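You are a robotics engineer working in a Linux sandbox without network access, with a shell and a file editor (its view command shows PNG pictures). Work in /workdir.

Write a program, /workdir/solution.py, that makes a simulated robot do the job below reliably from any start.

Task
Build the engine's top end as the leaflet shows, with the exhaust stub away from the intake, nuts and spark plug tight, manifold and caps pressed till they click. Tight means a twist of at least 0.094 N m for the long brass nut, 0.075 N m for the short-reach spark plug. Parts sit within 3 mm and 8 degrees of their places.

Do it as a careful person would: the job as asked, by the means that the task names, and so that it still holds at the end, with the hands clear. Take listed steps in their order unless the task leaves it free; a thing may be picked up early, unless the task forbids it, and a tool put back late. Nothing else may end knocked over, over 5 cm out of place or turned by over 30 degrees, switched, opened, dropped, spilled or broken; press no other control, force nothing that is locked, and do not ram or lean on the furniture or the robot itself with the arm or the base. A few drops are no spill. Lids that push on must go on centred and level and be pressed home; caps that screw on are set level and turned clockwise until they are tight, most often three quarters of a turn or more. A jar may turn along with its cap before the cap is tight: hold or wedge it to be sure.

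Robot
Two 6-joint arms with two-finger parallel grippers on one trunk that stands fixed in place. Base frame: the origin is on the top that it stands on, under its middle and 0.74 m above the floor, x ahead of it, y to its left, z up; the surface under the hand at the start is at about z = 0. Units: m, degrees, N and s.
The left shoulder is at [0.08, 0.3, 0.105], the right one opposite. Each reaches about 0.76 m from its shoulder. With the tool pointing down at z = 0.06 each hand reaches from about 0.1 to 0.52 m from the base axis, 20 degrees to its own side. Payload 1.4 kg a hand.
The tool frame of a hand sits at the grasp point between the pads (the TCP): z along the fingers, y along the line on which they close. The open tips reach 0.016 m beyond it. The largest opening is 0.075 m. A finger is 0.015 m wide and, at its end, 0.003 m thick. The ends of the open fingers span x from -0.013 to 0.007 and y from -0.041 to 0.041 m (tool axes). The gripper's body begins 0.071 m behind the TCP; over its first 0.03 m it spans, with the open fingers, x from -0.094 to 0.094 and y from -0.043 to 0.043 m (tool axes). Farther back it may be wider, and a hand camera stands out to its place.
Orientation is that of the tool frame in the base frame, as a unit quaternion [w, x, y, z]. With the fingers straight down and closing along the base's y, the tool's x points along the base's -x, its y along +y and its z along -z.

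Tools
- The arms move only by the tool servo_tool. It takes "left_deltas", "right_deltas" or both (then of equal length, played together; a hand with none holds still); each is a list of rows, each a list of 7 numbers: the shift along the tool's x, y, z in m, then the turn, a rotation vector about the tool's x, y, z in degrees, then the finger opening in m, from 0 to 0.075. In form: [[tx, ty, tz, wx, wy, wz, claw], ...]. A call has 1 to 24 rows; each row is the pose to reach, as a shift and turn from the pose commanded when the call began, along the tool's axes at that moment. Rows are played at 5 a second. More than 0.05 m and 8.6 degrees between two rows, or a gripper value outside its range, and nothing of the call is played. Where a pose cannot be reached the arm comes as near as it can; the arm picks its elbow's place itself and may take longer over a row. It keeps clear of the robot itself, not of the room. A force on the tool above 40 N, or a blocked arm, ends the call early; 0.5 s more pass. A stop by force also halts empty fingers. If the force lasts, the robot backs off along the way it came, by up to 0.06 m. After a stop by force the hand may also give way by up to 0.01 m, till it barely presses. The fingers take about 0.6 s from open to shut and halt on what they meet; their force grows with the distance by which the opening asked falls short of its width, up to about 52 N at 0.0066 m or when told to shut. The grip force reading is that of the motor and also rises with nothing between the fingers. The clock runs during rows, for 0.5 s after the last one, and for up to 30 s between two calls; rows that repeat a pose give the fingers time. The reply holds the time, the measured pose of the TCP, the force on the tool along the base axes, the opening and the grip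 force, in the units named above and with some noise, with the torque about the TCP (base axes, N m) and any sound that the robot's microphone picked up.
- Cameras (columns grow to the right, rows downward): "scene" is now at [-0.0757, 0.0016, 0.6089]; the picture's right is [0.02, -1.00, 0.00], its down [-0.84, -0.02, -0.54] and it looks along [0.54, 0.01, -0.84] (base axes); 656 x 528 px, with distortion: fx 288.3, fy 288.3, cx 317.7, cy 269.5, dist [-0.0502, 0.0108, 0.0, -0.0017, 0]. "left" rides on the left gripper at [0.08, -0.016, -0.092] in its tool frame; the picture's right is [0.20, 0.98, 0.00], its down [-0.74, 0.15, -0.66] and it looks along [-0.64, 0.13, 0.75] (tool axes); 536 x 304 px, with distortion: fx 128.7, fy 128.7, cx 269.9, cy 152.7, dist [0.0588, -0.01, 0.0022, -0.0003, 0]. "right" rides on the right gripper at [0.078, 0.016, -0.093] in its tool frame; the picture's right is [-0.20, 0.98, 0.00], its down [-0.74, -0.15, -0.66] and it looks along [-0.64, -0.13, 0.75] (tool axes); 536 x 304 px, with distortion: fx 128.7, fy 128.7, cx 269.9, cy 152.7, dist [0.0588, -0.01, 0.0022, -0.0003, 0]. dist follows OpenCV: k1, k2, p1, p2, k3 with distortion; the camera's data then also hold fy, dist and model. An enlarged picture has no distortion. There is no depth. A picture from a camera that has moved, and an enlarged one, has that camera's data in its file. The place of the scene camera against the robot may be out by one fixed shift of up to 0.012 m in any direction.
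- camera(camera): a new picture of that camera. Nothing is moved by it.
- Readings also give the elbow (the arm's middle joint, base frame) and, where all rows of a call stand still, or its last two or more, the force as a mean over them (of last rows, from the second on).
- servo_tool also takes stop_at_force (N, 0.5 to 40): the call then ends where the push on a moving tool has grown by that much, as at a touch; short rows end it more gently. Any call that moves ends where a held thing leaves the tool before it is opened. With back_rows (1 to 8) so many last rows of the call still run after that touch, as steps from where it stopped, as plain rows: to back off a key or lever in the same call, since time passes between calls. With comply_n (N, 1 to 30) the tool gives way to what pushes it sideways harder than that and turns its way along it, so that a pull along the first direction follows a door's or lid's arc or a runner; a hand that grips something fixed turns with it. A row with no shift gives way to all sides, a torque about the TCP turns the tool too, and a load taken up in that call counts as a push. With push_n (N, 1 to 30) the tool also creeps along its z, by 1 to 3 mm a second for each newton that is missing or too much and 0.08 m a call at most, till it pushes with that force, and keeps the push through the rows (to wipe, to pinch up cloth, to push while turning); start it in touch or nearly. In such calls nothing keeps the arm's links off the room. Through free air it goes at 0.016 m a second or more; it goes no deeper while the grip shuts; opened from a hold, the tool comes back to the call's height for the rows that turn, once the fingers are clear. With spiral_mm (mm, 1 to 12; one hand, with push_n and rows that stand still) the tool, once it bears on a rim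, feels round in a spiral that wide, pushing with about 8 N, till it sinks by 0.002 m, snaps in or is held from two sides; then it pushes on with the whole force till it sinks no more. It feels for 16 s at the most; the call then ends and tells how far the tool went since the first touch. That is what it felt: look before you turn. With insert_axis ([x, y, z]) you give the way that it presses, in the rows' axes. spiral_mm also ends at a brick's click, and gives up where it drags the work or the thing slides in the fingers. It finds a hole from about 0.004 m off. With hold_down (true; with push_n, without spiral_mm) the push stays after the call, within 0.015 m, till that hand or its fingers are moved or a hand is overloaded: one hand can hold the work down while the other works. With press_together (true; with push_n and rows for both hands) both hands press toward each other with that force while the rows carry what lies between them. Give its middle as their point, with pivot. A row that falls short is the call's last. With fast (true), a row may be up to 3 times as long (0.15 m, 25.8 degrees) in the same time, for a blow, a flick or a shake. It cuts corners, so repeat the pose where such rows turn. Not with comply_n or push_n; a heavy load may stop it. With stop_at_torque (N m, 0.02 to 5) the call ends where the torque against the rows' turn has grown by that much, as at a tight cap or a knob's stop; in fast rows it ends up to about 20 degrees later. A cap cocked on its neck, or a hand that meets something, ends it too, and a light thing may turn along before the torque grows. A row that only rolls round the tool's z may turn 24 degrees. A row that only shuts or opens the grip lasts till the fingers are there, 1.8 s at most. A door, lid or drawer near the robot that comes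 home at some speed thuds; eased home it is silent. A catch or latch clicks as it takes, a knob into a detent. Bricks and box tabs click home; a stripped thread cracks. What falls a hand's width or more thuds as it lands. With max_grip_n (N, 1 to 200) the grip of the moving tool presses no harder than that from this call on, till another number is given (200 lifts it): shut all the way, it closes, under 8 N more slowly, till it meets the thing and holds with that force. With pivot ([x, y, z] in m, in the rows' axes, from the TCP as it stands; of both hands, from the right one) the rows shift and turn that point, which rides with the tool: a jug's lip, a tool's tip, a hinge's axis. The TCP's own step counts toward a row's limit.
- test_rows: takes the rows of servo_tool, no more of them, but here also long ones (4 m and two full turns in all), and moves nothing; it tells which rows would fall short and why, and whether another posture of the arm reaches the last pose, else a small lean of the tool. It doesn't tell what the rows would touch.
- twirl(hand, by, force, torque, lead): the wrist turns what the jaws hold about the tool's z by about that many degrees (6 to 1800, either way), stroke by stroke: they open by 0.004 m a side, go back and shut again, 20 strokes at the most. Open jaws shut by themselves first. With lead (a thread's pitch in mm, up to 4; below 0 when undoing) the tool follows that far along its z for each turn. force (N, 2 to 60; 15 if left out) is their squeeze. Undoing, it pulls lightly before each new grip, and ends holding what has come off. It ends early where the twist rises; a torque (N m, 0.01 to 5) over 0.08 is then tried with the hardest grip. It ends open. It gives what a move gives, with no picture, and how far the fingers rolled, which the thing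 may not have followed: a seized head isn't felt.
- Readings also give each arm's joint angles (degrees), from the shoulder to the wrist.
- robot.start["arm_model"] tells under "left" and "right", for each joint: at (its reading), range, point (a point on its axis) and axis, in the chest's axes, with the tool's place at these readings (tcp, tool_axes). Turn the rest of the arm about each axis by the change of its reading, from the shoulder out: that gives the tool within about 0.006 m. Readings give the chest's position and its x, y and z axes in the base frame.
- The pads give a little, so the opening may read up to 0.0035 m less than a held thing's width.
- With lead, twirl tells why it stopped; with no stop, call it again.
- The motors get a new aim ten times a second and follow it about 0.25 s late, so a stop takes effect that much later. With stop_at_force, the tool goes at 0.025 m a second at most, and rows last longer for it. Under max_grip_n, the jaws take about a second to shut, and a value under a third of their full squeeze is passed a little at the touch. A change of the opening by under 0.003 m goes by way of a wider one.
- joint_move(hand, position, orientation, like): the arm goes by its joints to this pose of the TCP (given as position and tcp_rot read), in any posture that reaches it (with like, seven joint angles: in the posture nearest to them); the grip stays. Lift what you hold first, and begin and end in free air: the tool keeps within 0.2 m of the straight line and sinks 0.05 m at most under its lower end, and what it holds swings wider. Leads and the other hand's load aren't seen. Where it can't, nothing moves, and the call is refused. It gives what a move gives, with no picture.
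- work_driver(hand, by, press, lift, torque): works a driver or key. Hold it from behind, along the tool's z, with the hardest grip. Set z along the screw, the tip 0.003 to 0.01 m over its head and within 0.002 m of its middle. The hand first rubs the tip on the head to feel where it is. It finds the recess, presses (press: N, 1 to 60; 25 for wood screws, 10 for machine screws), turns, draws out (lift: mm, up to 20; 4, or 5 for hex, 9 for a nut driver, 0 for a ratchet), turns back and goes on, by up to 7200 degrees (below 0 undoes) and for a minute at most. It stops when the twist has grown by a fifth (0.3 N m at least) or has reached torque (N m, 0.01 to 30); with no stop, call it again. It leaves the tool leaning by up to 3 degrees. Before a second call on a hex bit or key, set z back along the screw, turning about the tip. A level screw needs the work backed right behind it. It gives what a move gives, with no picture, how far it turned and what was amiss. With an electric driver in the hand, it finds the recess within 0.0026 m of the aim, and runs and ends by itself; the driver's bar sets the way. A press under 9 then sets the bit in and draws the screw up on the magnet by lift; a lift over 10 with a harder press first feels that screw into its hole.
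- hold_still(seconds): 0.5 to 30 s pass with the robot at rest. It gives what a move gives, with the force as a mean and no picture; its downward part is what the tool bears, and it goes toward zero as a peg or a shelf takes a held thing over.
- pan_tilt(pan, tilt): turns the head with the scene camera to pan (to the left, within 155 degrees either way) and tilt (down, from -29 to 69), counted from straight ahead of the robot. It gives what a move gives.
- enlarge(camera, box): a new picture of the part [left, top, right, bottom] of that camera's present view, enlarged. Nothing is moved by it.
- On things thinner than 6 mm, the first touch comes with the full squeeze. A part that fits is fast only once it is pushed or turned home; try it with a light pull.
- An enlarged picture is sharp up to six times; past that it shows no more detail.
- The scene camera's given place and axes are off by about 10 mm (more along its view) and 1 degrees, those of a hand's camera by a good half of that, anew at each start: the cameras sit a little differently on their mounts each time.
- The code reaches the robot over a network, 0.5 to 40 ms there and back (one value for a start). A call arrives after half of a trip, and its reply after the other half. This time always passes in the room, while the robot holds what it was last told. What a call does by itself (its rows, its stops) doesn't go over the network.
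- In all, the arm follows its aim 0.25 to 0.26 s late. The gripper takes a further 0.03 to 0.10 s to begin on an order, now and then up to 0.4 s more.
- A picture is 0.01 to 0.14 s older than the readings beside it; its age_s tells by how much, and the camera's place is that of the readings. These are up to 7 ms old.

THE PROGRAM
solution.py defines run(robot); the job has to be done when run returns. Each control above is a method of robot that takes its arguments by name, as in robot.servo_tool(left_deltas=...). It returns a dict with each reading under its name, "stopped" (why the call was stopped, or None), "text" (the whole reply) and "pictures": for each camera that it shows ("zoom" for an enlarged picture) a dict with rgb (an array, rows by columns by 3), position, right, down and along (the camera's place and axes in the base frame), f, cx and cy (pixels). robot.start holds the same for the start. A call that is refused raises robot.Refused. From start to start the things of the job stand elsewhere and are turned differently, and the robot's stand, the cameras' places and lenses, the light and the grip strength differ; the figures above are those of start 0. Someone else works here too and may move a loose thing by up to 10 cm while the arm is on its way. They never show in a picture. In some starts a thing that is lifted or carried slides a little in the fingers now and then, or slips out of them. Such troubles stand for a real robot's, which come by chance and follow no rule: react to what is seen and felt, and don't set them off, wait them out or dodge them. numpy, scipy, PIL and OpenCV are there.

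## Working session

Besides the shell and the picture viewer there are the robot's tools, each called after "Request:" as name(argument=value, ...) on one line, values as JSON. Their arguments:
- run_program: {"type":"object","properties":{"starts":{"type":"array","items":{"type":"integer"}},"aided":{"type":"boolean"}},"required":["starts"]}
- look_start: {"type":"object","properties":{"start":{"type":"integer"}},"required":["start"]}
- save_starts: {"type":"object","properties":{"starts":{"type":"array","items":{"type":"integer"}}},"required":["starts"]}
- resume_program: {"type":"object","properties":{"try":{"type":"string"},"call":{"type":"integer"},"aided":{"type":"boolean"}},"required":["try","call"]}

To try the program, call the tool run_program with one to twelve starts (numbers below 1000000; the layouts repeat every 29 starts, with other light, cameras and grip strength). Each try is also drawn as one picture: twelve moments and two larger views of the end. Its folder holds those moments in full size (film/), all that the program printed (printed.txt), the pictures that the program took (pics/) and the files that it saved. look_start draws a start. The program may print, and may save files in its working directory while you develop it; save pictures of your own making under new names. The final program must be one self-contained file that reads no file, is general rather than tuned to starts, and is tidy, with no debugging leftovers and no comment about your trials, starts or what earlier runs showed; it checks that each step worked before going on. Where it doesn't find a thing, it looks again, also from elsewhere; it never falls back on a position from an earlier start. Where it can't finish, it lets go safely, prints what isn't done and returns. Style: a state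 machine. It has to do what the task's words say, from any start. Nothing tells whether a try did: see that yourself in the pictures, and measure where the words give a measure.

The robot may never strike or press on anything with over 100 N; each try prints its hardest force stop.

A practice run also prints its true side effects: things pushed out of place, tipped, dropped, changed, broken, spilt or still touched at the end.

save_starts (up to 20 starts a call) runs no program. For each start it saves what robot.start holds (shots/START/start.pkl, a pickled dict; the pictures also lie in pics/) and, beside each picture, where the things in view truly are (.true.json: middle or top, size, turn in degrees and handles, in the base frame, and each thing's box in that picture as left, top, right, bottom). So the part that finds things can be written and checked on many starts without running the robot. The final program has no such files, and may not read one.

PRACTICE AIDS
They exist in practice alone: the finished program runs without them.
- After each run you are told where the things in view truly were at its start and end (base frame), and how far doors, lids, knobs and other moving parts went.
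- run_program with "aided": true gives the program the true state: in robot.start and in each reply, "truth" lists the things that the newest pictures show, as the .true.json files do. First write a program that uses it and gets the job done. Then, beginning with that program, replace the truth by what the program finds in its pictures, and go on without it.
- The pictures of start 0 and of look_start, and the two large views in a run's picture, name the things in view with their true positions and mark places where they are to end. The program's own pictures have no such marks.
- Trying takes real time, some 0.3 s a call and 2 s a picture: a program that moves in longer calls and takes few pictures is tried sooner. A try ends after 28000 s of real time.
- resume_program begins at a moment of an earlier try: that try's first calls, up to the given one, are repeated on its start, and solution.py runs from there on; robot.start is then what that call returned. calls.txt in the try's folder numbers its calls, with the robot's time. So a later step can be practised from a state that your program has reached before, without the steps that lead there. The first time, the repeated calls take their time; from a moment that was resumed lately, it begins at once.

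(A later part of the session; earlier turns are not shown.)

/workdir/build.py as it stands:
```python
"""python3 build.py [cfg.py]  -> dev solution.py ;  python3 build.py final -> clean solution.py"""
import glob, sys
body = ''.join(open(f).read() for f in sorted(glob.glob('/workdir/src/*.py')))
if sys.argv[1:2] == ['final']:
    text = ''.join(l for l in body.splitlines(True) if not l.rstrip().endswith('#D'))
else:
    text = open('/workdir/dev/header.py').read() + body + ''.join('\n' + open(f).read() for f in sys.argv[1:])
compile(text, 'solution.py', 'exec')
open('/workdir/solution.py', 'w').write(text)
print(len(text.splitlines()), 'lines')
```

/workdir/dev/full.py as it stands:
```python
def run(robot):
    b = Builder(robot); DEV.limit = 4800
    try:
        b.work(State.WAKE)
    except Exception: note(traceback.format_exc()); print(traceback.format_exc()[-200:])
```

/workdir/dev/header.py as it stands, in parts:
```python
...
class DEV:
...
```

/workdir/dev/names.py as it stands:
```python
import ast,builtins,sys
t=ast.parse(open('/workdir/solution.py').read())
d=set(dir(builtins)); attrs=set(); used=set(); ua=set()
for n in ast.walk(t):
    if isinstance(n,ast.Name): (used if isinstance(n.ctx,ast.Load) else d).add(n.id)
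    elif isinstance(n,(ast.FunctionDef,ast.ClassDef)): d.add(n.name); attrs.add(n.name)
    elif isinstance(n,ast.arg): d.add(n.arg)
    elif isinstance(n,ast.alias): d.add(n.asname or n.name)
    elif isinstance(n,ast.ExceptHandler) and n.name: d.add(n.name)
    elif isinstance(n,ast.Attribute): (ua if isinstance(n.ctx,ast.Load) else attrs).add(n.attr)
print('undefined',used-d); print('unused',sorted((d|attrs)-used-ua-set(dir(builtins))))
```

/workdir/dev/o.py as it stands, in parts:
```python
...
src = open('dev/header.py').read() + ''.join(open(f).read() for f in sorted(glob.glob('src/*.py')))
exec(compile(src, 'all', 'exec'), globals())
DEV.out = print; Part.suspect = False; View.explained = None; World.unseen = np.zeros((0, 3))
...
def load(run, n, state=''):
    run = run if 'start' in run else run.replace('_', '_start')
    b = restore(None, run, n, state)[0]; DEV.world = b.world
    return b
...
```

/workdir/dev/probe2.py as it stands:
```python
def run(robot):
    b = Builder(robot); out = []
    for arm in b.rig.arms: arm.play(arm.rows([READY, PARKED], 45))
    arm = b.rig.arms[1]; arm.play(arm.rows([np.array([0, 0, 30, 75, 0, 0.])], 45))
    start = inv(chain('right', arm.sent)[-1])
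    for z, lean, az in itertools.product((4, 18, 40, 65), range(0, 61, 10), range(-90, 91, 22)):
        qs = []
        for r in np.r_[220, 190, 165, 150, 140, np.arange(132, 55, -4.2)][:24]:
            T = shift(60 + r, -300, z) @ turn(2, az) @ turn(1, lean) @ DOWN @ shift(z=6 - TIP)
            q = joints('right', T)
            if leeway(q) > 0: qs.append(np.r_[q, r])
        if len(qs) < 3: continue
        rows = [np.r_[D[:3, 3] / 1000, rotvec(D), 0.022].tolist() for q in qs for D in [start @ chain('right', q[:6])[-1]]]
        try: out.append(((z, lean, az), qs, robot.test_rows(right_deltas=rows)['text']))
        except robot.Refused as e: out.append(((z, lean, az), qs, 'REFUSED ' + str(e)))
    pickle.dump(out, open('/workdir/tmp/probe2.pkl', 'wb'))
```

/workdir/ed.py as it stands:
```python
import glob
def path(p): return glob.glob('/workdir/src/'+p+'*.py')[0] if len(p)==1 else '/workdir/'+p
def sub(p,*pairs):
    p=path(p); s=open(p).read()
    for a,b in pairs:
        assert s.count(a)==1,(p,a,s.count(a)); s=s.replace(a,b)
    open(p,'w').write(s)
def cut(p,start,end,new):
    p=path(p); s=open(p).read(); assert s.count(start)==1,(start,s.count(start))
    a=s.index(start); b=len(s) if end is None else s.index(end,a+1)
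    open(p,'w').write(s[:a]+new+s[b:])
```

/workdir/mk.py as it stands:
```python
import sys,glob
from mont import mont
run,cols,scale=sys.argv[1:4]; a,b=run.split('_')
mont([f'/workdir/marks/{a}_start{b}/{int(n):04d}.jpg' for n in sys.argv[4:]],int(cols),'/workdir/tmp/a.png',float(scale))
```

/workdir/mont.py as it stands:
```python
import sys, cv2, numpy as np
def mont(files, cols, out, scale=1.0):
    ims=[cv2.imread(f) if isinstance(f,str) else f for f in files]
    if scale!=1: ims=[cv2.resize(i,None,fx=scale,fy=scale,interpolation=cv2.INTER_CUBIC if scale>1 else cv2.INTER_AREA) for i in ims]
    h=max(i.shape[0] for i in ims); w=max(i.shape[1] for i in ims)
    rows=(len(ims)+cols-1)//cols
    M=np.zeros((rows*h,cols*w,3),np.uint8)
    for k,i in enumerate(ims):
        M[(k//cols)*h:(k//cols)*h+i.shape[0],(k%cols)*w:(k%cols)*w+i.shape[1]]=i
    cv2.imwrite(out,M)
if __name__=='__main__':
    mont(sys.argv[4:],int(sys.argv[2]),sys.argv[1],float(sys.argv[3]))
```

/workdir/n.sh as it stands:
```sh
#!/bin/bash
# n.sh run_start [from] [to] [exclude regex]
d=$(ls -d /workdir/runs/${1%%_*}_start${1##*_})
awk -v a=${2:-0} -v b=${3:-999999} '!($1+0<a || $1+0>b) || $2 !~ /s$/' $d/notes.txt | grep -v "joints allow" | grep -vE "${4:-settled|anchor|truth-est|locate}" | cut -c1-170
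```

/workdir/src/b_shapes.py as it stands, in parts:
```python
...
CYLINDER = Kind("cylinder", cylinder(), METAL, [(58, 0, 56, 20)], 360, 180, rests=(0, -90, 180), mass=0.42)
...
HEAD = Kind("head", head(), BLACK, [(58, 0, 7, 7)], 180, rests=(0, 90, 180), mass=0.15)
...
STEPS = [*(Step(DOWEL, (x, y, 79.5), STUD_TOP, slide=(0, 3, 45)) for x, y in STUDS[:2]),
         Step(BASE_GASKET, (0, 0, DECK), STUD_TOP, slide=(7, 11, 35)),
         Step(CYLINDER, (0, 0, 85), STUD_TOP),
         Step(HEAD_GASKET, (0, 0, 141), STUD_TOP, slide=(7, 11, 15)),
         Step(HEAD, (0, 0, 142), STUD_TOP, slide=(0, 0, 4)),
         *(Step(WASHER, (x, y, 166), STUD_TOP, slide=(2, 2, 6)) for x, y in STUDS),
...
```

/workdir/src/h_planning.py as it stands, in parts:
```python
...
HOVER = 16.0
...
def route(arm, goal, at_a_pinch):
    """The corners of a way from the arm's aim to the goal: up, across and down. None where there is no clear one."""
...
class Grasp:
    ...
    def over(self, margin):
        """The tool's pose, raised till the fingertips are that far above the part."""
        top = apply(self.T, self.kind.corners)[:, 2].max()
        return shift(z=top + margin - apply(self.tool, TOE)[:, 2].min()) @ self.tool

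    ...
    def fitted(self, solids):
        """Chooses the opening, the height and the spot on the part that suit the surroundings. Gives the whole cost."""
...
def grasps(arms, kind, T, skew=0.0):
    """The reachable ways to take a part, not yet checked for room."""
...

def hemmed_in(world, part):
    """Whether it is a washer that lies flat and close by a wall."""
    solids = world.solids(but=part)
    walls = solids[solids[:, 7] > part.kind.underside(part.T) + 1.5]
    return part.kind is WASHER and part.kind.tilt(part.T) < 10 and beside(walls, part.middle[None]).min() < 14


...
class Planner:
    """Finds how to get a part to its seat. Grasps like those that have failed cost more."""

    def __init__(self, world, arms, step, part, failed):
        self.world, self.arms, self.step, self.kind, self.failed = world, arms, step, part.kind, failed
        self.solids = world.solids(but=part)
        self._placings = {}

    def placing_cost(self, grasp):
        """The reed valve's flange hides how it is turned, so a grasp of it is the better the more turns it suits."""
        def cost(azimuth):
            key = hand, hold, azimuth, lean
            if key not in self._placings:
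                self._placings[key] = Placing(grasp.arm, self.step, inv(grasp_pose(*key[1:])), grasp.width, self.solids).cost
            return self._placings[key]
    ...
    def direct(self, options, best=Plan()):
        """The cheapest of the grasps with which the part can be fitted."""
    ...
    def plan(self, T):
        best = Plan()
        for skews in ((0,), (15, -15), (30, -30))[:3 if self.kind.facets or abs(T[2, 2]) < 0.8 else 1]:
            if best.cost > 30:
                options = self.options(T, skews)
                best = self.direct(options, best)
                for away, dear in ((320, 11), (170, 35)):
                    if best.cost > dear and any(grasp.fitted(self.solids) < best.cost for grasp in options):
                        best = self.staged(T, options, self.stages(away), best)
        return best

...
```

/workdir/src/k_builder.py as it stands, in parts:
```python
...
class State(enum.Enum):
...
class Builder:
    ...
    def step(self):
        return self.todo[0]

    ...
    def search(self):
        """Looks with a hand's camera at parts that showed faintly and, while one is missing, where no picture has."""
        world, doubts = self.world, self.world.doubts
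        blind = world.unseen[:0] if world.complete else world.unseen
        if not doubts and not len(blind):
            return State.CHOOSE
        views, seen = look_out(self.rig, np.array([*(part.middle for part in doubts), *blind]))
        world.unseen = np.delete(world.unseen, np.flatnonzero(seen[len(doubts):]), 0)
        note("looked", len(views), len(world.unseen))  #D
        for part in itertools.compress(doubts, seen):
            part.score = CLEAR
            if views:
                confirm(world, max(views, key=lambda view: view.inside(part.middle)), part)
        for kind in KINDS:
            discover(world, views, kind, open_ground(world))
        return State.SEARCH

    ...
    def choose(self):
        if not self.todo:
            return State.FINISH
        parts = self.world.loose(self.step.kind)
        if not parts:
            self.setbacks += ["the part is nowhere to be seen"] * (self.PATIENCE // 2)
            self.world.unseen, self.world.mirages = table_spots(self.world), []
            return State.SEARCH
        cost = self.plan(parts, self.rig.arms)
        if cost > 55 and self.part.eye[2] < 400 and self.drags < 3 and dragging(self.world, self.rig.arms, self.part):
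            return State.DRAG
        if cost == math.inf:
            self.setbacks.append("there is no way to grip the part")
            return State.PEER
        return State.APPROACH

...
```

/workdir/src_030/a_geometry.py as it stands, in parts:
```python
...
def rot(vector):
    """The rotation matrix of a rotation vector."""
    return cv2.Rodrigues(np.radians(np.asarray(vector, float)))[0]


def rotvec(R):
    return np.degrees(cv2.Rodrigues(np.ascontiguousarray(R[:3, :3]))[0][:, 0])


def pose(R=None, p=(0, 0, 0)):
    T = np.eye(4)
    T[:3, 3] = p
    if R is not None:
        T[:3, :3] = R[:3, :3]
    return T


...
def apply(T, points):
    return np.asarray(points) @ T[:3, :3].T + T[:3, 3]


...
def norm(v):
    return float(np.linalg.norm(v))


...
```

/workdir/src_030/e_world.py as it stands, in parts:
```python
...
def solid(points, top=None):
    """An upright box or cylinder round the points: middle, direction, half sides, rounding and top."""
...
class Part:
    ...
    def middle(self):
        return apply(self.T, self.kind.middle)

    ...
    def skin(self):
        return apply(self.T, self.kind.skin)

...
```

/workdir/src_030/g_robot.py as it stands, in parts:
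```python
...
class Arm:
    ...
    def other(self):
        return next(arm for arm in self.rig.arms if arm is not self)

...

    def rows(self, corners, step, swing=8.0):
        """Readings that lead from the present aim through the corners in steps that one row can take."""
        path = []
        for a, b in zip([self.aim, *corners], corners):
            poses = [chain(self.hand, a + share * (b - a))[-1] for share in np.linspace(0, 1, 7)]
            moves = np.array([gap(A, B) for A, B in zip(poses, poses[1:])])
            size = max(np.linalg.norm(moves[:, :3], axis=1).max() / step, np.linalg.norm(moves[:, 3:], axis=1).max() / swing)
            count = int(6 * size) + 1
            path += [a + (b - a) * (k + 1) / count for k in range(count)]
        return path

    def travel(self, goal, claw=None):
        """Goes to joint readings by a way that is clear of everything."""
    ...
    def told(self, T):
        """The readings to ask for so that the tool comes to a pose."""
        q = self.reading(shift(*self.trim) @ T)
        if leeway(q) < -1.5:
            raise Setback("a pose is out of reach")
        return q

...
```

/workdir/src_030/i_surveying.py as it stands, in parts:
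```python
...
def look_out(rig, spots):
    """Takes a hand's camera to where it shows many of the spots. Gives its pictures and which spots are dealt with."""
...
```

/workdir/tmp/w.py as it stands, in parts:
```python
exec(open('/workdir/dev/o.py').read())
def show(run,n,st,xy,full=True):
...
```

```bash
cd /workdir && ./n.sh 032_27 146 200 "anchor" | cut -c1-170; sed -n '176,179p' runs/032_start27/calls.txt; grep -E "^(17[4-9]|180) " runs/032_start27/log.txt | cut -c1-200; echo; ./n.sh 032_22 322 385 "anchor" | cut -c1-170
```

```text
146 216s check base gasket 0.68 [0.75 0.67 0.61] [-0.46 -0.19 0.39 -0.45 -0.47 -1.76] home 0.68
146 216s FITTED base gasket
146 216s == CHOOSE cylinder
146 216s plan 3.09 left -35 spare 14 shallow 0 slide 0 lift -35.9 bite 10.3 tips 40.0 False [159.9 107.6 27.9] None
146 216s == APPROACH cylinder
149 225s refind cylinder 0.17 [-4.34 3.60 3.05] z 2.38 tilt 0.99 unrest 2.72
151 228s refind cylinder 0.14 [0.12 -0.06 -2.15] z -3.32 tilt 1.65 unrest 3.32
151 228s SETBACK the part isn't where it was seen
151 228s == RECOVER cylinder
152 230s == SURVEY cylinder
166 238s stub 1.22 43.60 57.44
166 238s found cylinder 0.81 [125.6 41.9 27.9] -122.56 0.04
166 238s == SEARCH cylinder
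166 238s looked 0 0
166 238s == SEARCH cylinder
166 238s == CHOOSE cylinder
166 238s plan 8.61 right -20 spare 14 shallow 0 slide 0 lift -35.9 bite 10.6 tips 40.0 False [125.6 41.9 27.9] 0.00
166 238s == APPROACH cylinder
168 253s refind cylinder 0.87 [-0.37 -0.23 0.37] z 0.19 tilt 0.17 unrest 0.27
168 253s stub 13.84 0.00 -122.55
168 253s plan 8.09 right -20 spare 14 shallow 0 slide 0 lift -36.3 bite 10.6 tips 40.0 False [125.2 41.7 28.3] 0.00
168 253s == TAKE cylinder
171 257s settled 3 [-1.06 0.89 -0.14] trim [-1.80 2.73 3.20]
173 259s settled 2 [1.31 -1.18 -2.36] trim [0.68 1.71 2.30]
174 260s closed 57.80 [-0.55 0.98 1.73 -0.25 -0.14 -0.19]
176 262s == SET_DOWN cylinder
177 264s SETBACK servo_tool was refused: row 8 steps farther than a row can; nothing moved
177 264s == RECOVER cylinder
178 266s == SET_DOWN cylinder
182 273s settled 2 [-0.07 0.99 0.39] trim [-0.36 -2.11 -0.08]
185 279s == CHOOSE cylinder
185 279s plan 2.32 right -30 spare 14 shallow 0 slide 0 lift -37.5 bite 10.4 tips 33.2 False [-195.7 14.4 30.0] None
185 279s == APPROACH cylinder
188 290s refind cylinder 0.80 [-0.12 -0.90 -1.87] z -0.13 tilt 0.30 unrest 0.13
188 290s stub 0.00 -17.90 149.94
188 290s plan 1.82 right -30 spare 14 shallow 0 slide 0 lift -36.1 bite 10.4 tips 33.4 False [-195.8 13.5 28.1] None
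188 290s == TAKE cylinder
189 293s settled 1 [0.49 -0.79 -2.16] trim [0.00 0.00 0.00]
191 295s settled 2 [0.44 -0.24 -0.98] trim [0.04 -0.68 -1.51]
192 296s closed 57.80 [-0.27 0.66 0.24 0.37 -0.13 0.07]
194 298s == OFFER cylinder
194 298s placing 0.85 90.00 0 (0, 0)
176 262.3 s servo_tool
177 264.1 s joint_move
178 265.8 s servo_tool
179 271.8 s servo_tool
174 260s servo_tool right 2 {'max_grip_n': 200} [430.8 51.5 58.5] F [-0.90 0.60 -0.40] M [-0.01 -0.02 -0.05] w 57.80 54.30 wall 702 cpu 108
175 261s servo_tool right 3 {} [435.4 54.0 83.5] F [-3.50 -2.30 -4.80] M [0.02 -0.03 -0.03] w 57.80 53.90 wall 704 cpu 108
176 262s servo_tool right 3 {} [436.0 53.5 102.3] F [-3.70 -2.80 -4.40] M [0.01 -0.05 0.02] w 57.80 53.60 wall 705 cpu 108
177 264s joint_move right 0 {'hand': 'right', 'position': [0.436, 0.053499999999999895, 0.10229999999999999], 'orientation': [0.17604841997554924, -0.46012655220505844, 0.865237973168208, 0.0930255855
178 266s servo_tool right 6 {} [433.9 50.8 123.1] F [-0.80 0.00 -6.40] M [0.09 -0.06 -0.06] w 57.80 53.50 wall 711 cpu 109
179 272s servo_tool right 22 {} [110.0 30.7 94.0] F [0.90 5.20 -2.00] M [0.00 0.04 0.04] w 57.80 53.90 wall 721 cpu 110

322 533s lower 0 [-0.61 -0.18 1.64 0.00 0.37 -0.26]
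322 533s == RELEASE washer
322 533s released [-0.61 -0.18 1.64 0.00 0.37 -0.26]
324 536s == CHECK washer
327 536s check washer 0.56 [0.54 0.24 0.61] [-0.20 0.19 0.79 -1.36 -2.48 -0.11] home 0.56
327 536s FITTED washer
327 536s == CHOOSE washer
327 536s plan 10.06 left 20 spare 9 shallow 0 slide 1 lift 2.2 bite 0.3 tips 2.6 True [26.3 261.4 13.2] None
327 536s == APPROACH washer
329 555s refind washer 0.86 [-1.39 -1.24 2.11] z 9.97 tilt 35.45 unrest 1.38
329 555s plan 6.61 left 15 spare 14 shallow 0 slide 0 lift 2.7 bite 1.3 tips 2.3 True [24.9 260.2 15.3] None
329 555s == TAKE washer
330 562s settled 1 [-0.62 -0.62 0.90] trim [0.00 0.00 0.00]
333 565s closed 12.70 [-1.38 0.04 -0.93 -0.23 0.16 0.23]
335 567s == OFFER washer
335 567s placing 1.04 30.00 2 (0, 0)
340 573s inspect 0.28 [0.00 0.13 0.25] [0.82 0.10 -0.29 0.09 11.6 0.01]
340 573s SETBACK the part doesn't show in the fingers
340 573s == RECOVER washer
341 576s == OFFER washer
341 576s placing 1.05 30.00 2 (0, 0)
346 577s inspect 0.34 [0.00 0.20 0.47] [-1.82 -1.83 15.2 -0.11 -34.6 -0.04]
346 577s placing 2.45 30.00 2 (0, 0)
346 577s == OFFER washer
346 577s placing 2.45 30.00 2 (0, 0)
351 581s inspect 0.23 [0.00 0.11 0.37] [0.33 3.72 -11.8 -0.06 -26.1 -0.11]
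351 581s SETBACK the part doesn't show in the fingers
351 581s == RECOVER washer
352 583s == SET_DOWN washer
356 592s settled 1 [0.04 0.95 2.64] trim [0.00 0.00 0.00]
359 596s == CHOOSE washer
359 596s plan 8.46 left 45 spare 14 shallow 0 slide 1 lift 0.5 bite 1.4 tips 4.1 True [25.9 260.1 18.0] None
359 596s == APPROACH washer
361 599s refind washer 0.45 [-9.93 -1.31 -7.46] z 9.04 tilt 0.08 unrest 0.05
361 599s plan 5.39 left -15 spare 14 shallow 0 slide 1 lift 2.0 bite 1.3 tips 5.3 True [15.9 258.8 10.6] None
361 599s == TAKE washer
362 614s settled 1 [0.52 -0.10 0.39] trim [0.00 0.00 0.00]
365 617s closed 12.70 [0.04 0.08 0.17 -0.22 -0.12 0.13]
367 619s == OFFER washer
367 619s placing 0.33 -45.00 2 (0, 0)
372 623s inspect 0.59 [0.49 0.31 0.51] [0.61 -0.11 -0.56 -0.70 0.28 0.21]
372 623s placing 0.54 -45.00 2 (0, 0)
372 623s == ALIGN washer
374 625s settled 2 [-0.17 -0.28 0.61] trim [0.66 0.71 0.95]
374 625s == ENTER washer
375 626s peck [0.56 0.47 12.6 -0.27 -0.57 -0.29] sunk -0.59
376 632s stir [2.85 2.55 12.5 0.24 0.04 0.22] sunk -0.52
377 633s == OFFER washer
377 633s placing 0.54 -45.00 2 (0, 0)
380 633s inspect 0.52 [0.41 0.28 0.52] [0.00 0.05 -0.05 -0.43 0.10 0.11]
380 633s placing 0.63 -45.00 2 (0, 0)
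380 633s == ALIGN washer
383 636s settled 3 [0.37 0.21 -0.68] trim [-0.34 -0.70 0.56]
383 636s == ENTER washer
384 637s peck [-0.68 0.16 7.22 0.47 0.32 0.14] sunk 4.78
```

```bash
cd /workdir && cat > tmp/t.py <<'E'
exec(open('/workdir/dev/o.py').read().replace("exec(compile(src,","exec(compile(src.replace('radii.max() + 25.0','70.0'),"))
DEV.out=lambda s:None
b=load('032_27',176,'SET_DOWN'); a=b.arm
class R:
    class Refused(Exception): pass
    def servo_tool(s,**k):
        r=np.array(k['right_deltas']); r=np.r_[np.zeros((1,7)),r]
        for i,(p,q) in enumerate(zip(r,r[1:])):
            print(i+1,'%.1f %.2f %.2f'%(1000*norm(q[:3]-p[:3]),norm(q[3:6]-p[3:6]),norm(rotvec(pose(rot(p[3:6]).T@rot(q[3:6]),np.zeros(3))))), q[3:6])
        sys.exit()
b.rig.robot=R()
g=a.told(b.stage.over(HOVER)); print(a.aim); print(np.array(route(a,g,True)))
a.other.watching=False
a.travel(g)
E
python3 tmp/t.py; python3 mk.py 032_22 3 0.4 329 340 346 351 361 372
```

```text
[ 42.6  49.6 -49.3  68.7   5.4 -12.5]
[[ 42.6  55.  -65.6  79.5   5.4 -12.5]
 [ 42.6  45.  -52.7  70.6   5.4 -12.5]
 [ 42.6  47.  -64.2  77.2   5.4 -12.5]
 [ 42.6  43.6 -66.   76.4   5.4 -12.5]
 [ 42.6  32.3 -51.6  64.2   5.4 -12.5]
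 [ 42.6  31.2 -56.5  64.3   5.4 -12.5]
 [ 83.3  15.4   2.6  78.3 -17.5 115.9]]
1 24.5 0.05 0.05 [-0.  0.  0.]
2 32.5 6.72 6.72 [ 1.4 -6.5 -0.7]
3 35.7 3.29 3.29 [ 2.2 -9.7 -1. ]
4 42.5 6.63 6.63 [  3.6 -16.1  -1.7]
5 23.1 4.99 4.99 [  4.7 -21.   -2.2]
6 22.3 4.96 4.96 [  5.8 -25.8  -2.7]
7 42.9 6.52 6.52 [  7.2 -32.1  -3.3]
8 35.2 8.75 8.67 [  3.9 -28.3   3.8]
9 34.5 8.48 8.41 [  1.3 -24.2  10.8]
10 33.6 8.21 8.14 [ -0.4 -20.   17.7]
11 32.6 7.94 7.87 [ -1.3 -15.8  24.3]
12 31.6 7.68 7.61 [ -1.3 -11.7  30.8]
13 30.5 7.43 7.36 [-0.7 -7.7 37.1]
14 29.3 7.19 7.13 [ 0.8 -4.1 43.1]
15 28.2 6.97 6.91 [ 2.9 -0.9 48.9]
16 27.1 6.77 6.71 [ 5.6  1.9 54.5]
17 26.0 6.59 6.53 [ 8.9  4.  59.8]
18 25.0 6.44 6.37 [12.6  5.4 64.8]
19 24.1 6.32 6.24 [16.7  6.1 69.6]
20 23.2 6.23 6.13 [21.   6.  74.1]
21 22.4 6.18 6.05 [25.4  5.1 78.4]
22 13.1 3.70 3.60 [28.   4.1 80.8]
23 6.4 1.85 1.79 [29.3  3.5 82. ]
24 2.1 0.62 0.60 [29.8  3.3 82.3]
```

View /workdir/tmp/a.png

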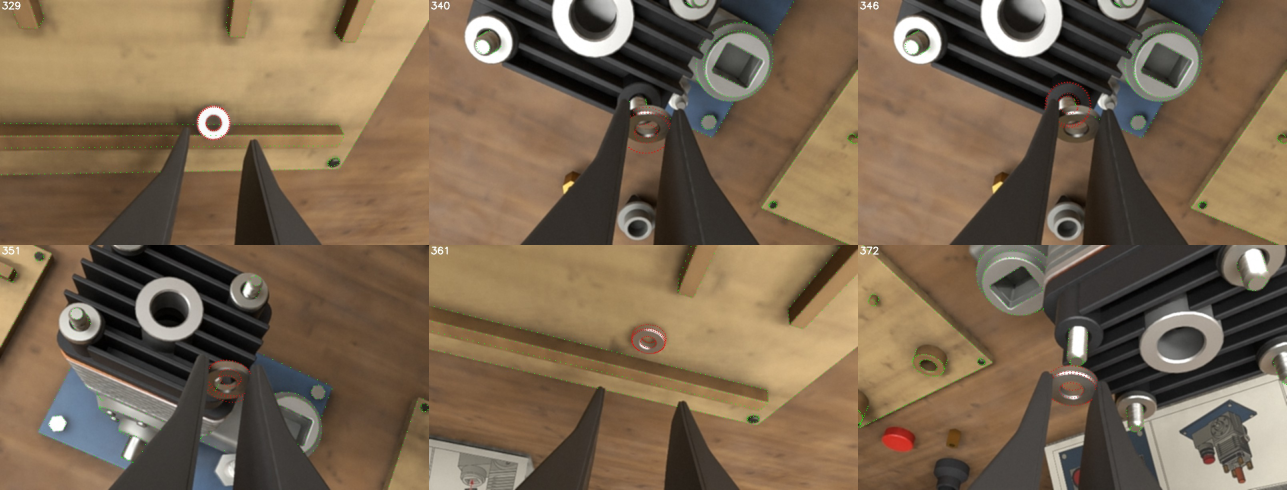

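```bash
cd /workdir && PYTHONPATH=. python3 - <<'E'
from ed import *
sub('g',("def rows(self, corners, step, swing=8.0):","def rows(self, corners, step, swing=7.6):"),
 ("for share in np.linspace(0, 1, 7)]","for share in np.linspace(0, 1, 11)]"),
 ("count = int(6 * size) + 1","count = int(10 * size) + 1"))
sub('h',('''    """Finds how to get a part to its seat. Grasps like those that have failed cost more."""

    def __init__(self, world, arms, step, part, failed):
        self.world, self.arms, self.step, self.kind, self.failed = world, arms, step, part.kind, failed
        self.solids = world.solids(but=part)
''','''    """Finds how to get a part to its seat or, if the step is another part's, into the open. Grasps like those that
    have failed cost more."""

    def __init__(self, world, arms, step, part, failed):
        self.world, self.arms, self.kind, self.failed = world, arms, part.kind, failed
        self.due = step.kind is part.kind
        self.step = step if self.due else next(each for each in STEPS if each.kind is part.kind)
        self.solids = world.solids(but=part)
'''),
("                best = self.direct(options, best)\n","                best = self.direct(options, best) if self.due else best\n"),
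('''def hemmed_in(world, part):''','''def shut_in(world, arms, part):
    """Whether a part lies so close by the engine that it will be hard to grip once the cylinder and the head are on."""
    if part.fitted or part.kind.radius > 40 or norm(part.middle[:2]) > 110:
        return False
    tower = [solid(apply(step.seat, step.kind.corners)) for step in STEPS if step.kind in (CYLINDER, HEAD)]
    costs = []
    for solids in (world.solids(but=part), np.r_[world.solids(but=part), tower]):
        costs.append(40)
        for grasp in sorted(grasps(arms, part.kind, part.T), key=lambda each: each.cost):
            costs[-1] = min(costs[-1], grasp.fitted(solids)) if grasp.cost < costs[-1] else costs[-1]
    return costs[1] > costs[0] + 6


def hemmed_in(world, part):'''))
sub('k',('''        views, seen = look_out(self.rig, np.array([*(part.middle for part in doubts), *blind]))
''','''        tops = [(*part.middle[:2], part.skin[:, 2].max() + 1) for part in doubts]
        views, seen = look_out(self.rig, np.array([*tops, *blind]))
'''),
('''        cost = self.plan(parts, self.rig.arms)
''','''        cramped = [part for part in self.world.parts if self.step.kind is CYLINDER and shut_in(self.world, self.rig.arms, part)]
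        if cramped and self.plan(cramped, self.rig.arms) < 55:
            return State.APPROACH
        cost = self.plan(parts, self.rig.arms)
'''))
E
cat > tmp/t.py <<'E'
exec(open('/workdir/dev/o.py').read())
for r in ['032_%d'%s for s in range(20,28)]+['030_%d'%s for s in (1,3,4,11,16,17,18,19)]+['024_%d'%s for s in (2,5,6,7,12,14,15)]:
    fs=sorted(glob.glob('marks/%s/*_CHOOSE.pkl'%r.replace('_','_start')))
    DEV.out=lambda s:None
    for f in fs:
        b=load(r,int(os.path.basename(f)[:4]),'CHOOSE')
        if b.todo and b.step.kind is CYLINDER: break
    else: continue
    t=time.time(); st=b.choose(); print(r,st.name,b.part.kind.name,b.part.middle,b.stage and b.stage.T[:3,3],'%.1fs'%(time.time()-t))
    if r=='032_20':
        DEV.out=print; b.choose()
E
python3 tmp/t.py
```

```text
032_20 APPROACH nut [ 2.6 58.4 17. ] [-120.  -45.    0.] 2.1s
140 0s plan 11.49 left -45 spare 14 shallow 0 slide 1 lift -6.0 bite 4.8 tips 6.7 False [2.59 58.4 17.0] 0.00
032_21 APPROACH cylinder [127.6  89.1  28. ] None 0.0s
032_22 APPROACH cylinder [ 61.2 413.2  28. ] None 0.8s
032_24 APPROACH cylinder [-205.6   17.4   27.8] None 0.4s
032_25 APPROACH cylinder [119.1 204.   28. ] [ 15. 450.   0.] 0.5s
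032_26 APPROACH cylinder [104.2 270.1  28.1] None 0.0s
032_27 APPROACH cylinder [159.9 107.6  27.9] None 0.9s
030_1 APPROACH cylinder [ 117.9 -107.    28. ] [  0. 450.   0.] 0.5s
030_3 APPROACH cylinder [124.6 396.3  28.3] None 0.0s
030_4 APPROACH cylinder [-286.   120.2   28.1] None 0.0s
030_16 APPROACH cylinder [144.5  37.3  28. ] [-180.   60.    0.] 0.4s
030_17 APPROACH cylinder [-284.9   62.7   27.7] None 0.0s
030_18 APPROACH cylinder [152.5  49.   28. ] None 1.4s
030_19 APPROACH cylinder [140.3 166.4  28. ] None 1.8s
024_2 APPROACH cylinder [151.6 189.8  28.1] None 0.0s
024_5 APPROACH cylinder [111.7 169.9  28. ] [-60. 450.   0.] 0.5s
024_6 APPROACH cylinder [ 150.3 -130.8   28. ] None 0.0s
024_7 APPROACH cylinder [136.8 135.5  28. ] [-60. 450.   0.] 0.5s
024_12 APPROACH cylinder [150.8 158.9  27.9] None 0.6s
024_14 APPROACH cylinder [150.5 138.9  28. ] None 0.0s
024_15 APPROACH cylinder [-134.7   13.2   28.1] [-195.  135.    0.] 1.3s
```

```bash
cd /workdir && python3 build.py dev/full.py && python3 dev/names.py
```

```text
2760 lines
undefined set()
unused ['__add__', '__init__', '__radd__', 'align', 'approach', 'check', 'choose', 'drag', 'extra', 'finish', 'io', 'marks', 'offer', 'peer', 'persistent_id', 'persistent_load', 'regrip', 'restore', 'screw', 'survey', 'tag', 'take', 'wake']
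```

Request:
run_program(starts=[49,50,52,54,55,56,28,32], aided=false)

```text
start 49: the program ran to its end; ended at 297 s after 206 calls; force stops 0; side effects: none; picture: runs/033_start49/film.png
truly, at the start (base frame, m): hollow dowel middle [0.32, -0.417, 0.01], turned 175.0 degrees; hollow dowel middle [0.179, -0.056, 0.01], turned 134.0 degrees; green base gasket middle [0.257, 0.23, 0.018], turned -90.0 degrees; finned cylinder middle [0.436, 0.046, 0.028], turned -126.0 degrees; copper head gasket middle [0.288, 0.327, 0.016], turned -97.0 degrees; cylinder head middle [0.433, 0.317, 0.012], turned -118.0 degrees; thick head washer middle [0.345, 0.357, 0.019], turned -90.0 degrees; thick head washer middle [0.345, 0.309, 0.019], turned -90.0 degrees; thick head washer middle [0.329, 0.249, 0.011], turned -91.0 degrees; thick head washer middle [0.333, 0.213, 0.011], turned -92.0 degrees; reed valve middle [0.455, -0.096, 0.018], turned 76.0 degrees; long brass nut middle [0.312, 0.113, 0.017], turned 34.0 degrees; long brass nut middle [0.339, -0.273, 0.018], turned -162.0 degrees; long brass nut middle [0.449, -0.175, 0.009], turned -122.0 degrees; long brass nut middle [0.476, -0.287, 0.009], turned 69.0 degrees; short-reach spark plug middle [0.37, -0.326, 0.043], turned 154.0 degrees
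truly, at the end (base frame, m): hollow dowel middle [0.29, 0.081, 0.089], turned 159.0 degrees; hollow dowel middle [0.33, 0.029, 0.089], turned -28.0 degrees; green base gasket middle [0.311, 0.055, 0.085], turned -90.0 degrees; finned cylinder middle [0.436, 0.046, 0.028], turned -126.0 degrees; copper head gasket middle [0.288, 0.327, 0.016], turned -97.0 degrees; cylinder head middle [0.433, 0.317, 0.012], turned -118.0 degrees; thick head washer middle [0.345, 0.357, 0.019], turned -90.0 degrees; thick head washer middle [0.345, 0.309, 0.019], turned -90.0 degrees; thick head washer middle [0.329, 0.249, 0.011], turned -91.0 degrees; thick head washer middle [0.333, 0.213, 0.011], turned -92.0 degrees; reed valve middle [0.455, -0.096, 0.018], turned 76.0 degrees; long brass nut middle [0.312, 0.113, 0.017], turned 34.0 degrees; long brass nut middle [0.339, -0.273, 0.018], turned -162.0 degrees; long brass nut middle [0.449, -0.175, 0.009], turned -122.0 degrees; long brass nut middle [0.476, -0.287, 0.009], turned 69.0 degrees; short-reach spark plug middle [0.37, -0.326, 0.043], turned 154.0 degrees
Not done (the part isn't home): base gasket, cylinder, head gasket, head, washer, washer, washer, washer, nut, nut, nut, nut, spark plug, suppressor cap, reed valve, manifold, red cap

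start 50: the program ran to its end; ended at 1274 s after 724 calls; force stops 0; side effects: none; picture: runs/033_start50/film.png
truly, at the start (base frame, m): hollow dowel middle [0.429, -0.385, 0.01], turned 160.0 degrees; green base gasket middle [0.257, 0.13, 0.018], turned -90.0 degrees; finned cylinder middle [0.431, 0.047, 0.028], turned -30.0 degrees; copper head gasket middle [0.258, 0.24, 0.018], turned -90.0 degrees; cylinder head middle [0.484, 0.317, 0.012], turned 101.0 degrees; thick head washer middle [0.333, 0.247, 0.011], turned -91.0 degrees; thick head washer middle [0.345, 0.209, 0.019], turned -90.0 degrees; thick head washer middle [0.332, 0.145, 0.011], turned -84.0 degrees; thick head washer middle [0.345, 0.113, 0.019], turned -90.0 degrees; reed valve middle [0.314, -0.24, 0.027], turned -43.0 degrees; long brass nut middle [0.467, -0.048, 0.009], turned 8.0 degrees; long brass nut middle [0.525, -0.316, 0.009], turned -131.0 degrees; long brass nut middle [0.443, -0.21, 0.009], turned -140.0 degrees; long brass nut middle [0.462, -0.152, 0.009], turned 23.0 degrees; short-reach spark plug middle [0.416, -0.063, 0.034], turned 172.0 degrees; orange suppressor cap middle [0.098, -0.173, 0.022], turned -167.0 degrees
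truly, at the end (base frame, m): green base gasket middle [0.31, -0.046, 0.085], turned -90.0 degrees; finned cylinder middle [0.31, -0.038, 0.113], turned -90.0 degrees; copper head gasket middle [0.31, -0.045, 0.142], turned -90.0 degrees; cylinder head middle [0.311, -0.045, 0.154], turned 90.0 degrees; thick head washer middle [0.29, -0.072, 0.168], turned -113.0 degrees; thick head washer middle [0.29, -0.019, 0.168], turned -59.0 degrees; thick head washer middle [0.33, -0.019, 0.168], turned -116.0 degrees; thick head washer middle [0.331, -0.071, 0.168], turned -62.0 degrees; long brass nut middle [0.29, -0.071, 0.178], turned 49.0 degrees; long brass nut middle [0.33, -0.019, 0.178], turned -132.0 degrees; long brass nut middle [0.33, -0.071, 0.178], turned -126.0 degrees; long brass nut middle [0.29, -0.019, 0.178], turned -8.0 degrees; short-reach spark plug middle [0.311, -0.045, 0.188], turned 135.0 degrees; orange suppressor cap middle [0.311, -0.045, 0.206], turned -163.0 degrees; intake manifold middle [0.31, -0.127, 0.091], turned 42.0 degrees; red dust cap middle [0.31, -0.127, 0.105], turned -128.0 degrees

start 52: the program ran to its end; ended at 1326 s after 765 calls; force stops 0; side effects: none; picture: runs/033_start52/film.png
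truly, at the start (base frame, m): hollow dowel middle [0.416, 0.138, 0.01], turned 93.0 degrees; hollow dowel middle [0.464, 0.084, 0.01], turned 118.0 degrees; green base gasket middle [0.283, 0.282, 0.018], turned -88.0 degrees; finned cylinder middle [0.452, 0.279, 0.028], turned -70.0 degrees; copper head gasket middle [0.272, 0.386, 0.018], turned -97.0 degrees; cylinder head middle [0.174, 0.163, 0.012], turned -47.0 degrees; thick head washer middle [0.345, 0.407, 0.019], turned -90.0 degrees; thick head washer middle [0.345, 0.359, 0.019], turned -90.0 degrees; thick head washer middle [0.345, 0.311, 0.019], turned -90.0 degrees; thick head washer middle [0.345, 0.263, 0.019], turned -90.0 degrees; reed valve middle [0.526, -0.217, 0.018], turned -155.0 degrees; long brass nut middle [0.26, -0.137, 0.018], turned 175.0 degrees; long brass nut middle [0.321, -0.348, 0.009], turned 62.0 degrees; long brass nut middle [0.407, -0.061, 0.009], turned 146.0 degrees; long brass nut middle [0.135, -0.173, 0.009], turned 162.0 degrees; short-reach spark plug middle [0.203, -0.014, 0.034], turned 47.0 degrees
truly, at the end (base frame, m): hollow dowel middle [0.29, 0.131, 0.089], turned 175.0 degrees; hollow dowel middle [0.33, 0.079, 0.089], turned 155.0 degrees; green base gasket middle [0.311, 0.105, 0.085], turned -90.0 degrees; finned cylinder middle [0.31, 0.112, 0.113], turned -90.0 degrees; copper head gasket middle [0.31, 0.105, 0.142], turned -90.0 degrees; cylinder head middle [0.31, 0.105, 0.154], turned -90.0 degrees; thick head washer middle [0.33, 0.079, 0.168], turned 173.0 degrees; thick head washer middle [0.29, 0.131, 0.168], turned 152.0 degrees; thick head washer middle [0.33, 0.131, 0.168], turned 164.0 degrees; thick head washer middle [0.29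, 0.079, 0.168], turned -49.0 degrees; long brass nut middle [0.29, 0.131, 0.178], turned -154.0 degrees; long brass nut middle [0.33, 0.131, 0.178], turned 127.0 degrees; long brass nut middle [0.33, 0.079, 0.178], turned 81.0 degrees; long brass nut middle [0.29, 0.079, 0.178], turned 65.0 degrees; short-reach spark plug middle [0.31, 0.105, 0.188], turned 59.0 degrees; orange suppressor cap middle [0.31, 0.105, 0.206], turned 79.0 degrees

start 54: the program ran to its end; ended at 1052 s after 670 calls; force stops 0; side effects: te washer0 is still touched; picture: runs/033_start54/film.png
truly, at the start (base frame, m): hollow dowel middle [0.501, -0.358, 0.01], turned -11.0 degrees; hollow dowel middle [0.245, -0.217, 0.019], turned 126.0 degrees; green base gasket middle [0.257, 0.18, 0.018], turned -90.0 degrees; finned cylinder middle [0.431, 0.201, 0.028], turned 107.0 degrees; copper head gasket middle [0.287, 0.286, 0.018], turned -95.0 degrees; cylinder head middle [0.433, 0.069, 0.012], turned 141.0 degrees; thick head washer middle [0.345, 0.307, 0.019], turned -90.0 degrees; thick head washer middle [0.345, 0.259, 0.019], turned -90.0 degrees; thick head washer middle [0.345, 0.211, 0.019], turned -90.0 degrees; thick head washer middle [0.345, 0.163, 0.019], turned -90.0 degrees; reed valve middle [0.36, -0.135, 0.011], turned 167.0 degrees; long brass nut middle [0.268, -0.256, 0.018], turned 35.0 degrees; long brass nut middle [0.436, -0.211, 0.009], turned 154.0 degrees; long brass nut middle [0.251, -0.402, 0.007], turned 177.0 degrees; short-reach spark plug middle [0.189, -0.229, 0.034], turned -111.0 degrees; orange suppressor cap middle [0.156, -0.051, 0.022], turned 151.0 degrees
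truly, at the end (base frame, m): green base gasket middle [0.31, 0.006, 0.085], turned -89.0 degrees; finned cylinder middle [0.311, 0.012, 0.113], turned -89.0 degrees; copper head gasket middle [0.31, 0.005, 0.142], turned 90.0 degrees; cylinder head middle [0.31, 0.005, 0.154], turned 90.0 degrees; thick head washer middle [0.329, 0.302, 0.317], turned -19.0 degrees; thick head washer middle [0.29, 0.031, 0.168], turned -46.0 degrees; thick head washer middle [0.33, 0.031, 0.168], turned -46.0 degrees; thick head washer middle [0.33, -0.02, 0.168], turned -59.0 degrees; reed valve middle [0.36, -0.135, 0.011], turned 167.0 degrees; long brass nut middle [0.268, -0.256, 0.018], turned 35.0 degrees; long brass nut middle [0.436, -0.211, 0.009], turned 154.0 degrees; long brass nut middle [0.251, -0.402, 0.007], turned 177.0 degrees; long brass nut middle [0.161, -0.328, 0.009], turned 153.0 degrees; short-reach spark plug middle [0.189, -0.229, 0.034], turned -111.0 degrees; orange suppressor cap middle [0.156, -0.051, 0.022], turned 151.0 degrees; intake manifold middle [0.417, -0.147, 0.017], turned 10.0 degrees
Not done (the part is nowhere to be seen): washer, nut, nut, nut, nut, spark plug, suppressor cap, reed valve, manifold, red cap

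start 55: the program ran to its end; ended at 1510 s after 845 calls; force stops 0; side effects: none; picture: runs/033_start55/film.png
truly, at the start (base frame, m): hollow dowel middle [0.345, -0.253, 0.019], turned 140.0 degrees; hollow dowel middle [0.094, -0.126, 0.01], turned 90.0 degrees; green base gasket middle [0.27, 0.234, 0.018], turned -85.0 degrees; finned cylinder middle [0.416, 0.317, 0.028], turned 101.0 degrees; copper head gasket middle [0.263, 0.339, 0.018], turned -88.0 degrees; cylinder head middle [0.447, -0.041, 0.012], turned -168.0 degrees; thick head washer middle [0.33, 0.345, 0.011], turned -89.0 degrees; thick head washer middle [0.345, 0.309, 0.019], turned -90.0 degrees; thick head washer middle [0.345, 0.261, 0.019], turned -90.0 degrees; thick head washer middle [0.345, 0.213, 0.019], turned -90.0 degrees; reed valve middle [0.177, -0.129, 0.018], turned -94.0 degrees; long brass nut middle [0.215, -0.007, 0.009], turned -79.0 degrees; long brass nut middle [0.427, -0.144, 0.009], turned -176.0 degrees; long brass nut middle [0.347, -0.047, 0.017], turned 118.0 degrees; long brass nut middle [0.518, -0.301, 0.009], turned 110.0 degrees; short-reach spark plug middle [0.417, -0.389, 0.034], turned -93.0 degrees
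truly, at the end (base frame, m): green base gasket middle [0.31, 0.055, 0.085], turned -90.0 degrees; finned cylinder middle [0.31, 0.062, 0.113], turned -90.0 degrees; copper head gasket middle [0.31, 0.055, 0.142], turned 90.0 degrees; cylinder head middle [0.31, 0.055, 0.154], turned 90.0 degrees; thick head washer middle [0.29, 0.029, 0.168], turned -159.0 degrees; thick head washer middle [0.33, 0.08, 0.168], turned -43.0 degrees; thick head washer middle [0.29, 0.082, 0.168], turned -43.0 degrees; thick head washer middle [0.33, 0.029, 0.168], turned -60.0 degrees; long brass nut middle [0.33, 0.029, 0.178], turned -98.0 degrees; long brass nut middle [0.29, 0.081, 0.178], turned -173.0 degrees; long brass nut middle [0.29, 0.029, 0.178], turned -101.0 degrees; long brass nut middle [0.33, 0.081, 0.178], turned 129.0 degrees; short-reach spark plug middle [0.31, 0.055, 0.188], turned -31.0 degrees; orange suppressor cap middle [0.31, 0.055, 0.206], turned 3.0 degrees; intake manifold middle [0.31, -0.027, 0.091], turned 26.0 degrees; red dust cap middle [0.31, -0.027, 0.105], turned 156.0 degrees

start 56: the program ran to its end; ended at 1340 s after 790 calls; force stops 0; side effects: none; picture: runs/033_start56/film.png
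truly, at the start (base frame, m): hollow dowel middle [0.248, -0.014, 0.018], turned -37.0 degrees; hollow dowel middle [0.494, -0.155, 0.01], turned 98.0 degrees; green base gasket middle [0.287, 0.189, 0.017], turned -81.0 degrees; finned cylinder middle [0.465, 0.106, 0.028], turned 55.0 degrees; copper head gasket middle [0.258, 0.29, 0.018], turned -90.0 degrees; cylinder head middle [0.089, 0.126, 0.012], turned -163.0 degrees; thick head washer middle [0.345, 0.307, 0.019], turned -90.0 degrees; thick head washer middle [0.345, 0.243, 0.019], turned -91.0 degrees; thick head washer middle [0.345, 0.207, 0.019], turned -92.0 degrees; thick head washer middle [0.345, 0.163, 0.019], turned -90.0 degrees; reed valve middle [0.161, -0.109, 0.018], turned -88.0 degrees; long brass nut middle [0.337, -0.166, 0.009], turned -97.0 degrees; long brass nut middle [0.472, -0.363, 0.009], turned 173.0 degrees; long brass nut middle [0.214, -0.137, 0.009], turned -140.0 degrees; long brass nut middle [0.361, -0.459, 0.009], turned 51.0 degrees; short-reach spark plug middle [0.496, -0.315, 0.034], turned -20.0 degrees
truly, at the end (base frame, m): green base gasket middle [0.31, 0.005, 0.085], turned -89.0 degrees; finned cylinder middle [0.311, 0.013, 0.113], turned -90.0 degrees; copper head gasket middle [0.31, 0.005, 0.142], turned -91.0 degrees; cylinder head middle [0.31, 0.005, 0.154], turned -90.0 degrees; thick head washer middle [0.29, -0.021, 0.168], turned 134.0 degrees; thick head washer middle [0.33, 0.032, 0.168], turned -32.0 degrees; thick head washer middle [0.29, 0.031, 0.168], turned -30.0 degrees; thick head washer middle [0.33, -0.021, 0.168], turned -46.0 degrees; long brass nut middle [0.29, 0.031, 0.178], turned -107.0 degrees; long brass nut middle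 [0.33, 0.031, 0.178], turned -116.0 degrees; long brass nut middle [0.29, -0.021, 0.178], turned -176.0 degrees; long brass nut middle [0.33, -0.021, 0.178], turned 118.0 degrees; short-reach spark plug middle [0.31, 0.005, 0.188], turned 12.0 degrees; orange suppressor cap middle [0.31, 0.005, 0.206], turned 117.0 degrees; intake manifold middle [0.31, -0.077, 0.091], turned 155.0 degrees; red dust cap middle [0.31, -0.077, 0.105], turned -79.0 degrees

start 28: the program ran to its end; ended at 1398 s after 779 calls; force stops 0; side effects: none; picture: runs/033_start28/film.png
truly, at the start (base frame, m): hollow dowel middle [0.472, -0.18, 0.01], turned -48.0 degrees; hollow dowel middle [0.495, -0.105, 0.01], turned 160.0 degrees; green base gasket middle [0.293, 0.181, 0.018], turned -91.0 degrees; finned cylinder middle [0.426, 0.14, 0.028], turned 72.0 degrees; copper head gasket middle [0.27, 0.279, 0.018], turned -88.0 degrees; cylinder head middle [0.531, 0.372, 0.012], turned -34.0 degrees; thick head washer middle [0.334, 0.31, 0.014], turned -88.0 degrees; thick head washer middle [0.331, 0.247, 0.011], turned -85.0 degrees; thick head washer middle [0.345, 0.211, 0.019], turned -90.0 degrees; thick head washer middle [0.345, 0.163, 0.019], turned -90.0 degrees; reed valve middle [0.482, -0.014, 0.018], turned 158.0 degrees; long brass nut middle [0.171, -0.173, 0.009], turned -62.0 degrees; long brass nut middle [0.204, 0.018, 0.009], turned -24.0 degrees; long brass nut middle [0.344, -0.31, 0.018], turned -8.0 degrees; long brass nut middle [0.425, -0.157, 0.009], turned -74.0 degrees; short-reach spark plug middle [0.406, -0.016, 0.034], turned -155.0 degrees
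truly, at the end (base frame, m): hollow dowel middle [0.29, 0.031, 0.089], turned 68.0 degrees; green base gasket middle [0.31, 0.005, 0.085], turned -89.0 degrees; finned cylinder middle [0.31, 0.012, 0.113], turned -90.0 degrees; copper head gasket middle [0.31, 0.004, 0.142], turned 90.0 degrees; cylinder head middle [0.309, 0.005, 0.154], turned -90.0 degrees; thick head washer middle [0.29, -0.021, 0.168], turned 6.0 degrees; thick head washer middle [0.33, 0.031, 0.168], turned -101.0 degrees; thick head washer middle [0.29, 0.031, 0.168], turned -30.0 degrees; thick head washer middle [0.33, -0.021, 0.168], turned -43.0 degrees; reed valve middle [0.31, -0.077, 0.078], turned -87.0 degrees; long brass nut middle [0.33, 0.031, 0.178], turned -2.0 degrees; long brass nut middle [0.33, -0.021, 0.178], turned -59.0 degrees; long brass nut middle [0.29, -0.021, 0.178], turned -69.0 degrees; long brass nut middle [0.29, 0.031, 0.178], turned -49.0 degrees; short-reach spark plug middle [0.309, 0.005, 0.188], turned -75.0 degrees; orange suppressor cap middle [0.309, 0.005, 0.206], turned 123.0 degrees

start 32: the program ran to its end; ended at 2044 s after 1256 calls; force stops 1, the hardest at 40 N; side effects: none; picture: runs/033_start32/film.png
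truly, at the start (base frame, m): hollow dowel middle [0.42, -0.215, 0.01], turned -136.0 degrees; hollow dowel middle [0.335, -0.146, 0.019], turned 105.0 degrees; green base gasket middle [0.257, 0.28, 0.018], turned -90.0 degrees; finned cylinder middle [0.437, 0.494, 0.028], turned 109.0 degrees; copper head gasket middle [0.258, 0.39, 0.018], turned -90.0 degrees; cylinder head middle [0.421, 0.178, 0.012], turned 53.0 degrees; thick head washer middle [0.346, 0.407, 0.019], turned -91.0 degrees; thick head washer middle [0.315, 0.36, 0.011], turned -91.0 degrees; thick head washer middle [0.316, 0.327, 0.011], turned -89.0 degrees; thick head washer middle [0.33, 0.289, 0.011], turned -88.0 degrees; reed valve middle [0.23, -0.053, 0.011], turned -179.0 degrees; long brass nut middle [0.464, -0.26, 0.009], turned -158.0 degrees; long brass nut middle [0.091, -0.158, 0.009], turned 13.0 degrees; long brass nut middle [0.184, 0.187, 0.009], turned -110.0 degrees; short-reach spark plug middle [0.412, -0.081, 0.034], turned -69.0 degrees; orange suppressor cap middle [0.087, -0.079, 0.022], turned 60.0 degrees
truly, at the end (base frame, m): green base gasket middle [0.31, 0.106, 0.085], turned -89.0 degrees; finned cylinder middle [0.31, 0.112, 0.113], turned -89.0 degrees; copper head gasket middle [0.31, 0.105, 0.142], turned -91.0 degrees; cylinder head middle [0.311, 0.105, 0.154], turned 90.0 degrees; thick head washer middle [0.29, 0.08, 0.168], turned 156.0 degrees; thick head washer middle [0.33, 0.078, 0.168], turned -175.0 degrees; thick head washer middle [0.29, 0.131, 0.168], turned -137.0 degrees; thick head washer middle [0.331, 0.131, 0.168], turned -174.0 degrees; long brass nut middle [0.29, 0.131, 0.178], turned -169.0 degrees; long brass nut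 middle [0.33, 0.131, 0.178], turned 93.0 degrees; long brass nut middle [0.29, 0.079, 0.178], turned -117.0 degrees; long brass nut middle [0.33, 0.079, 0.178], turned 160.0 degrees; short-reach spark plug middle [0.311, 0.105, 0.188], turned -19.0 degrees; orange suppressor cap middle [0.311, 0.105, 0.206], turned 129.0 degrees; intake manifold middle [0.31, 0.023, 0.091], turned -112.0 degrees; red dust cap middle [0.31, 0.023, 0.105], turned 13.0 degrees
```

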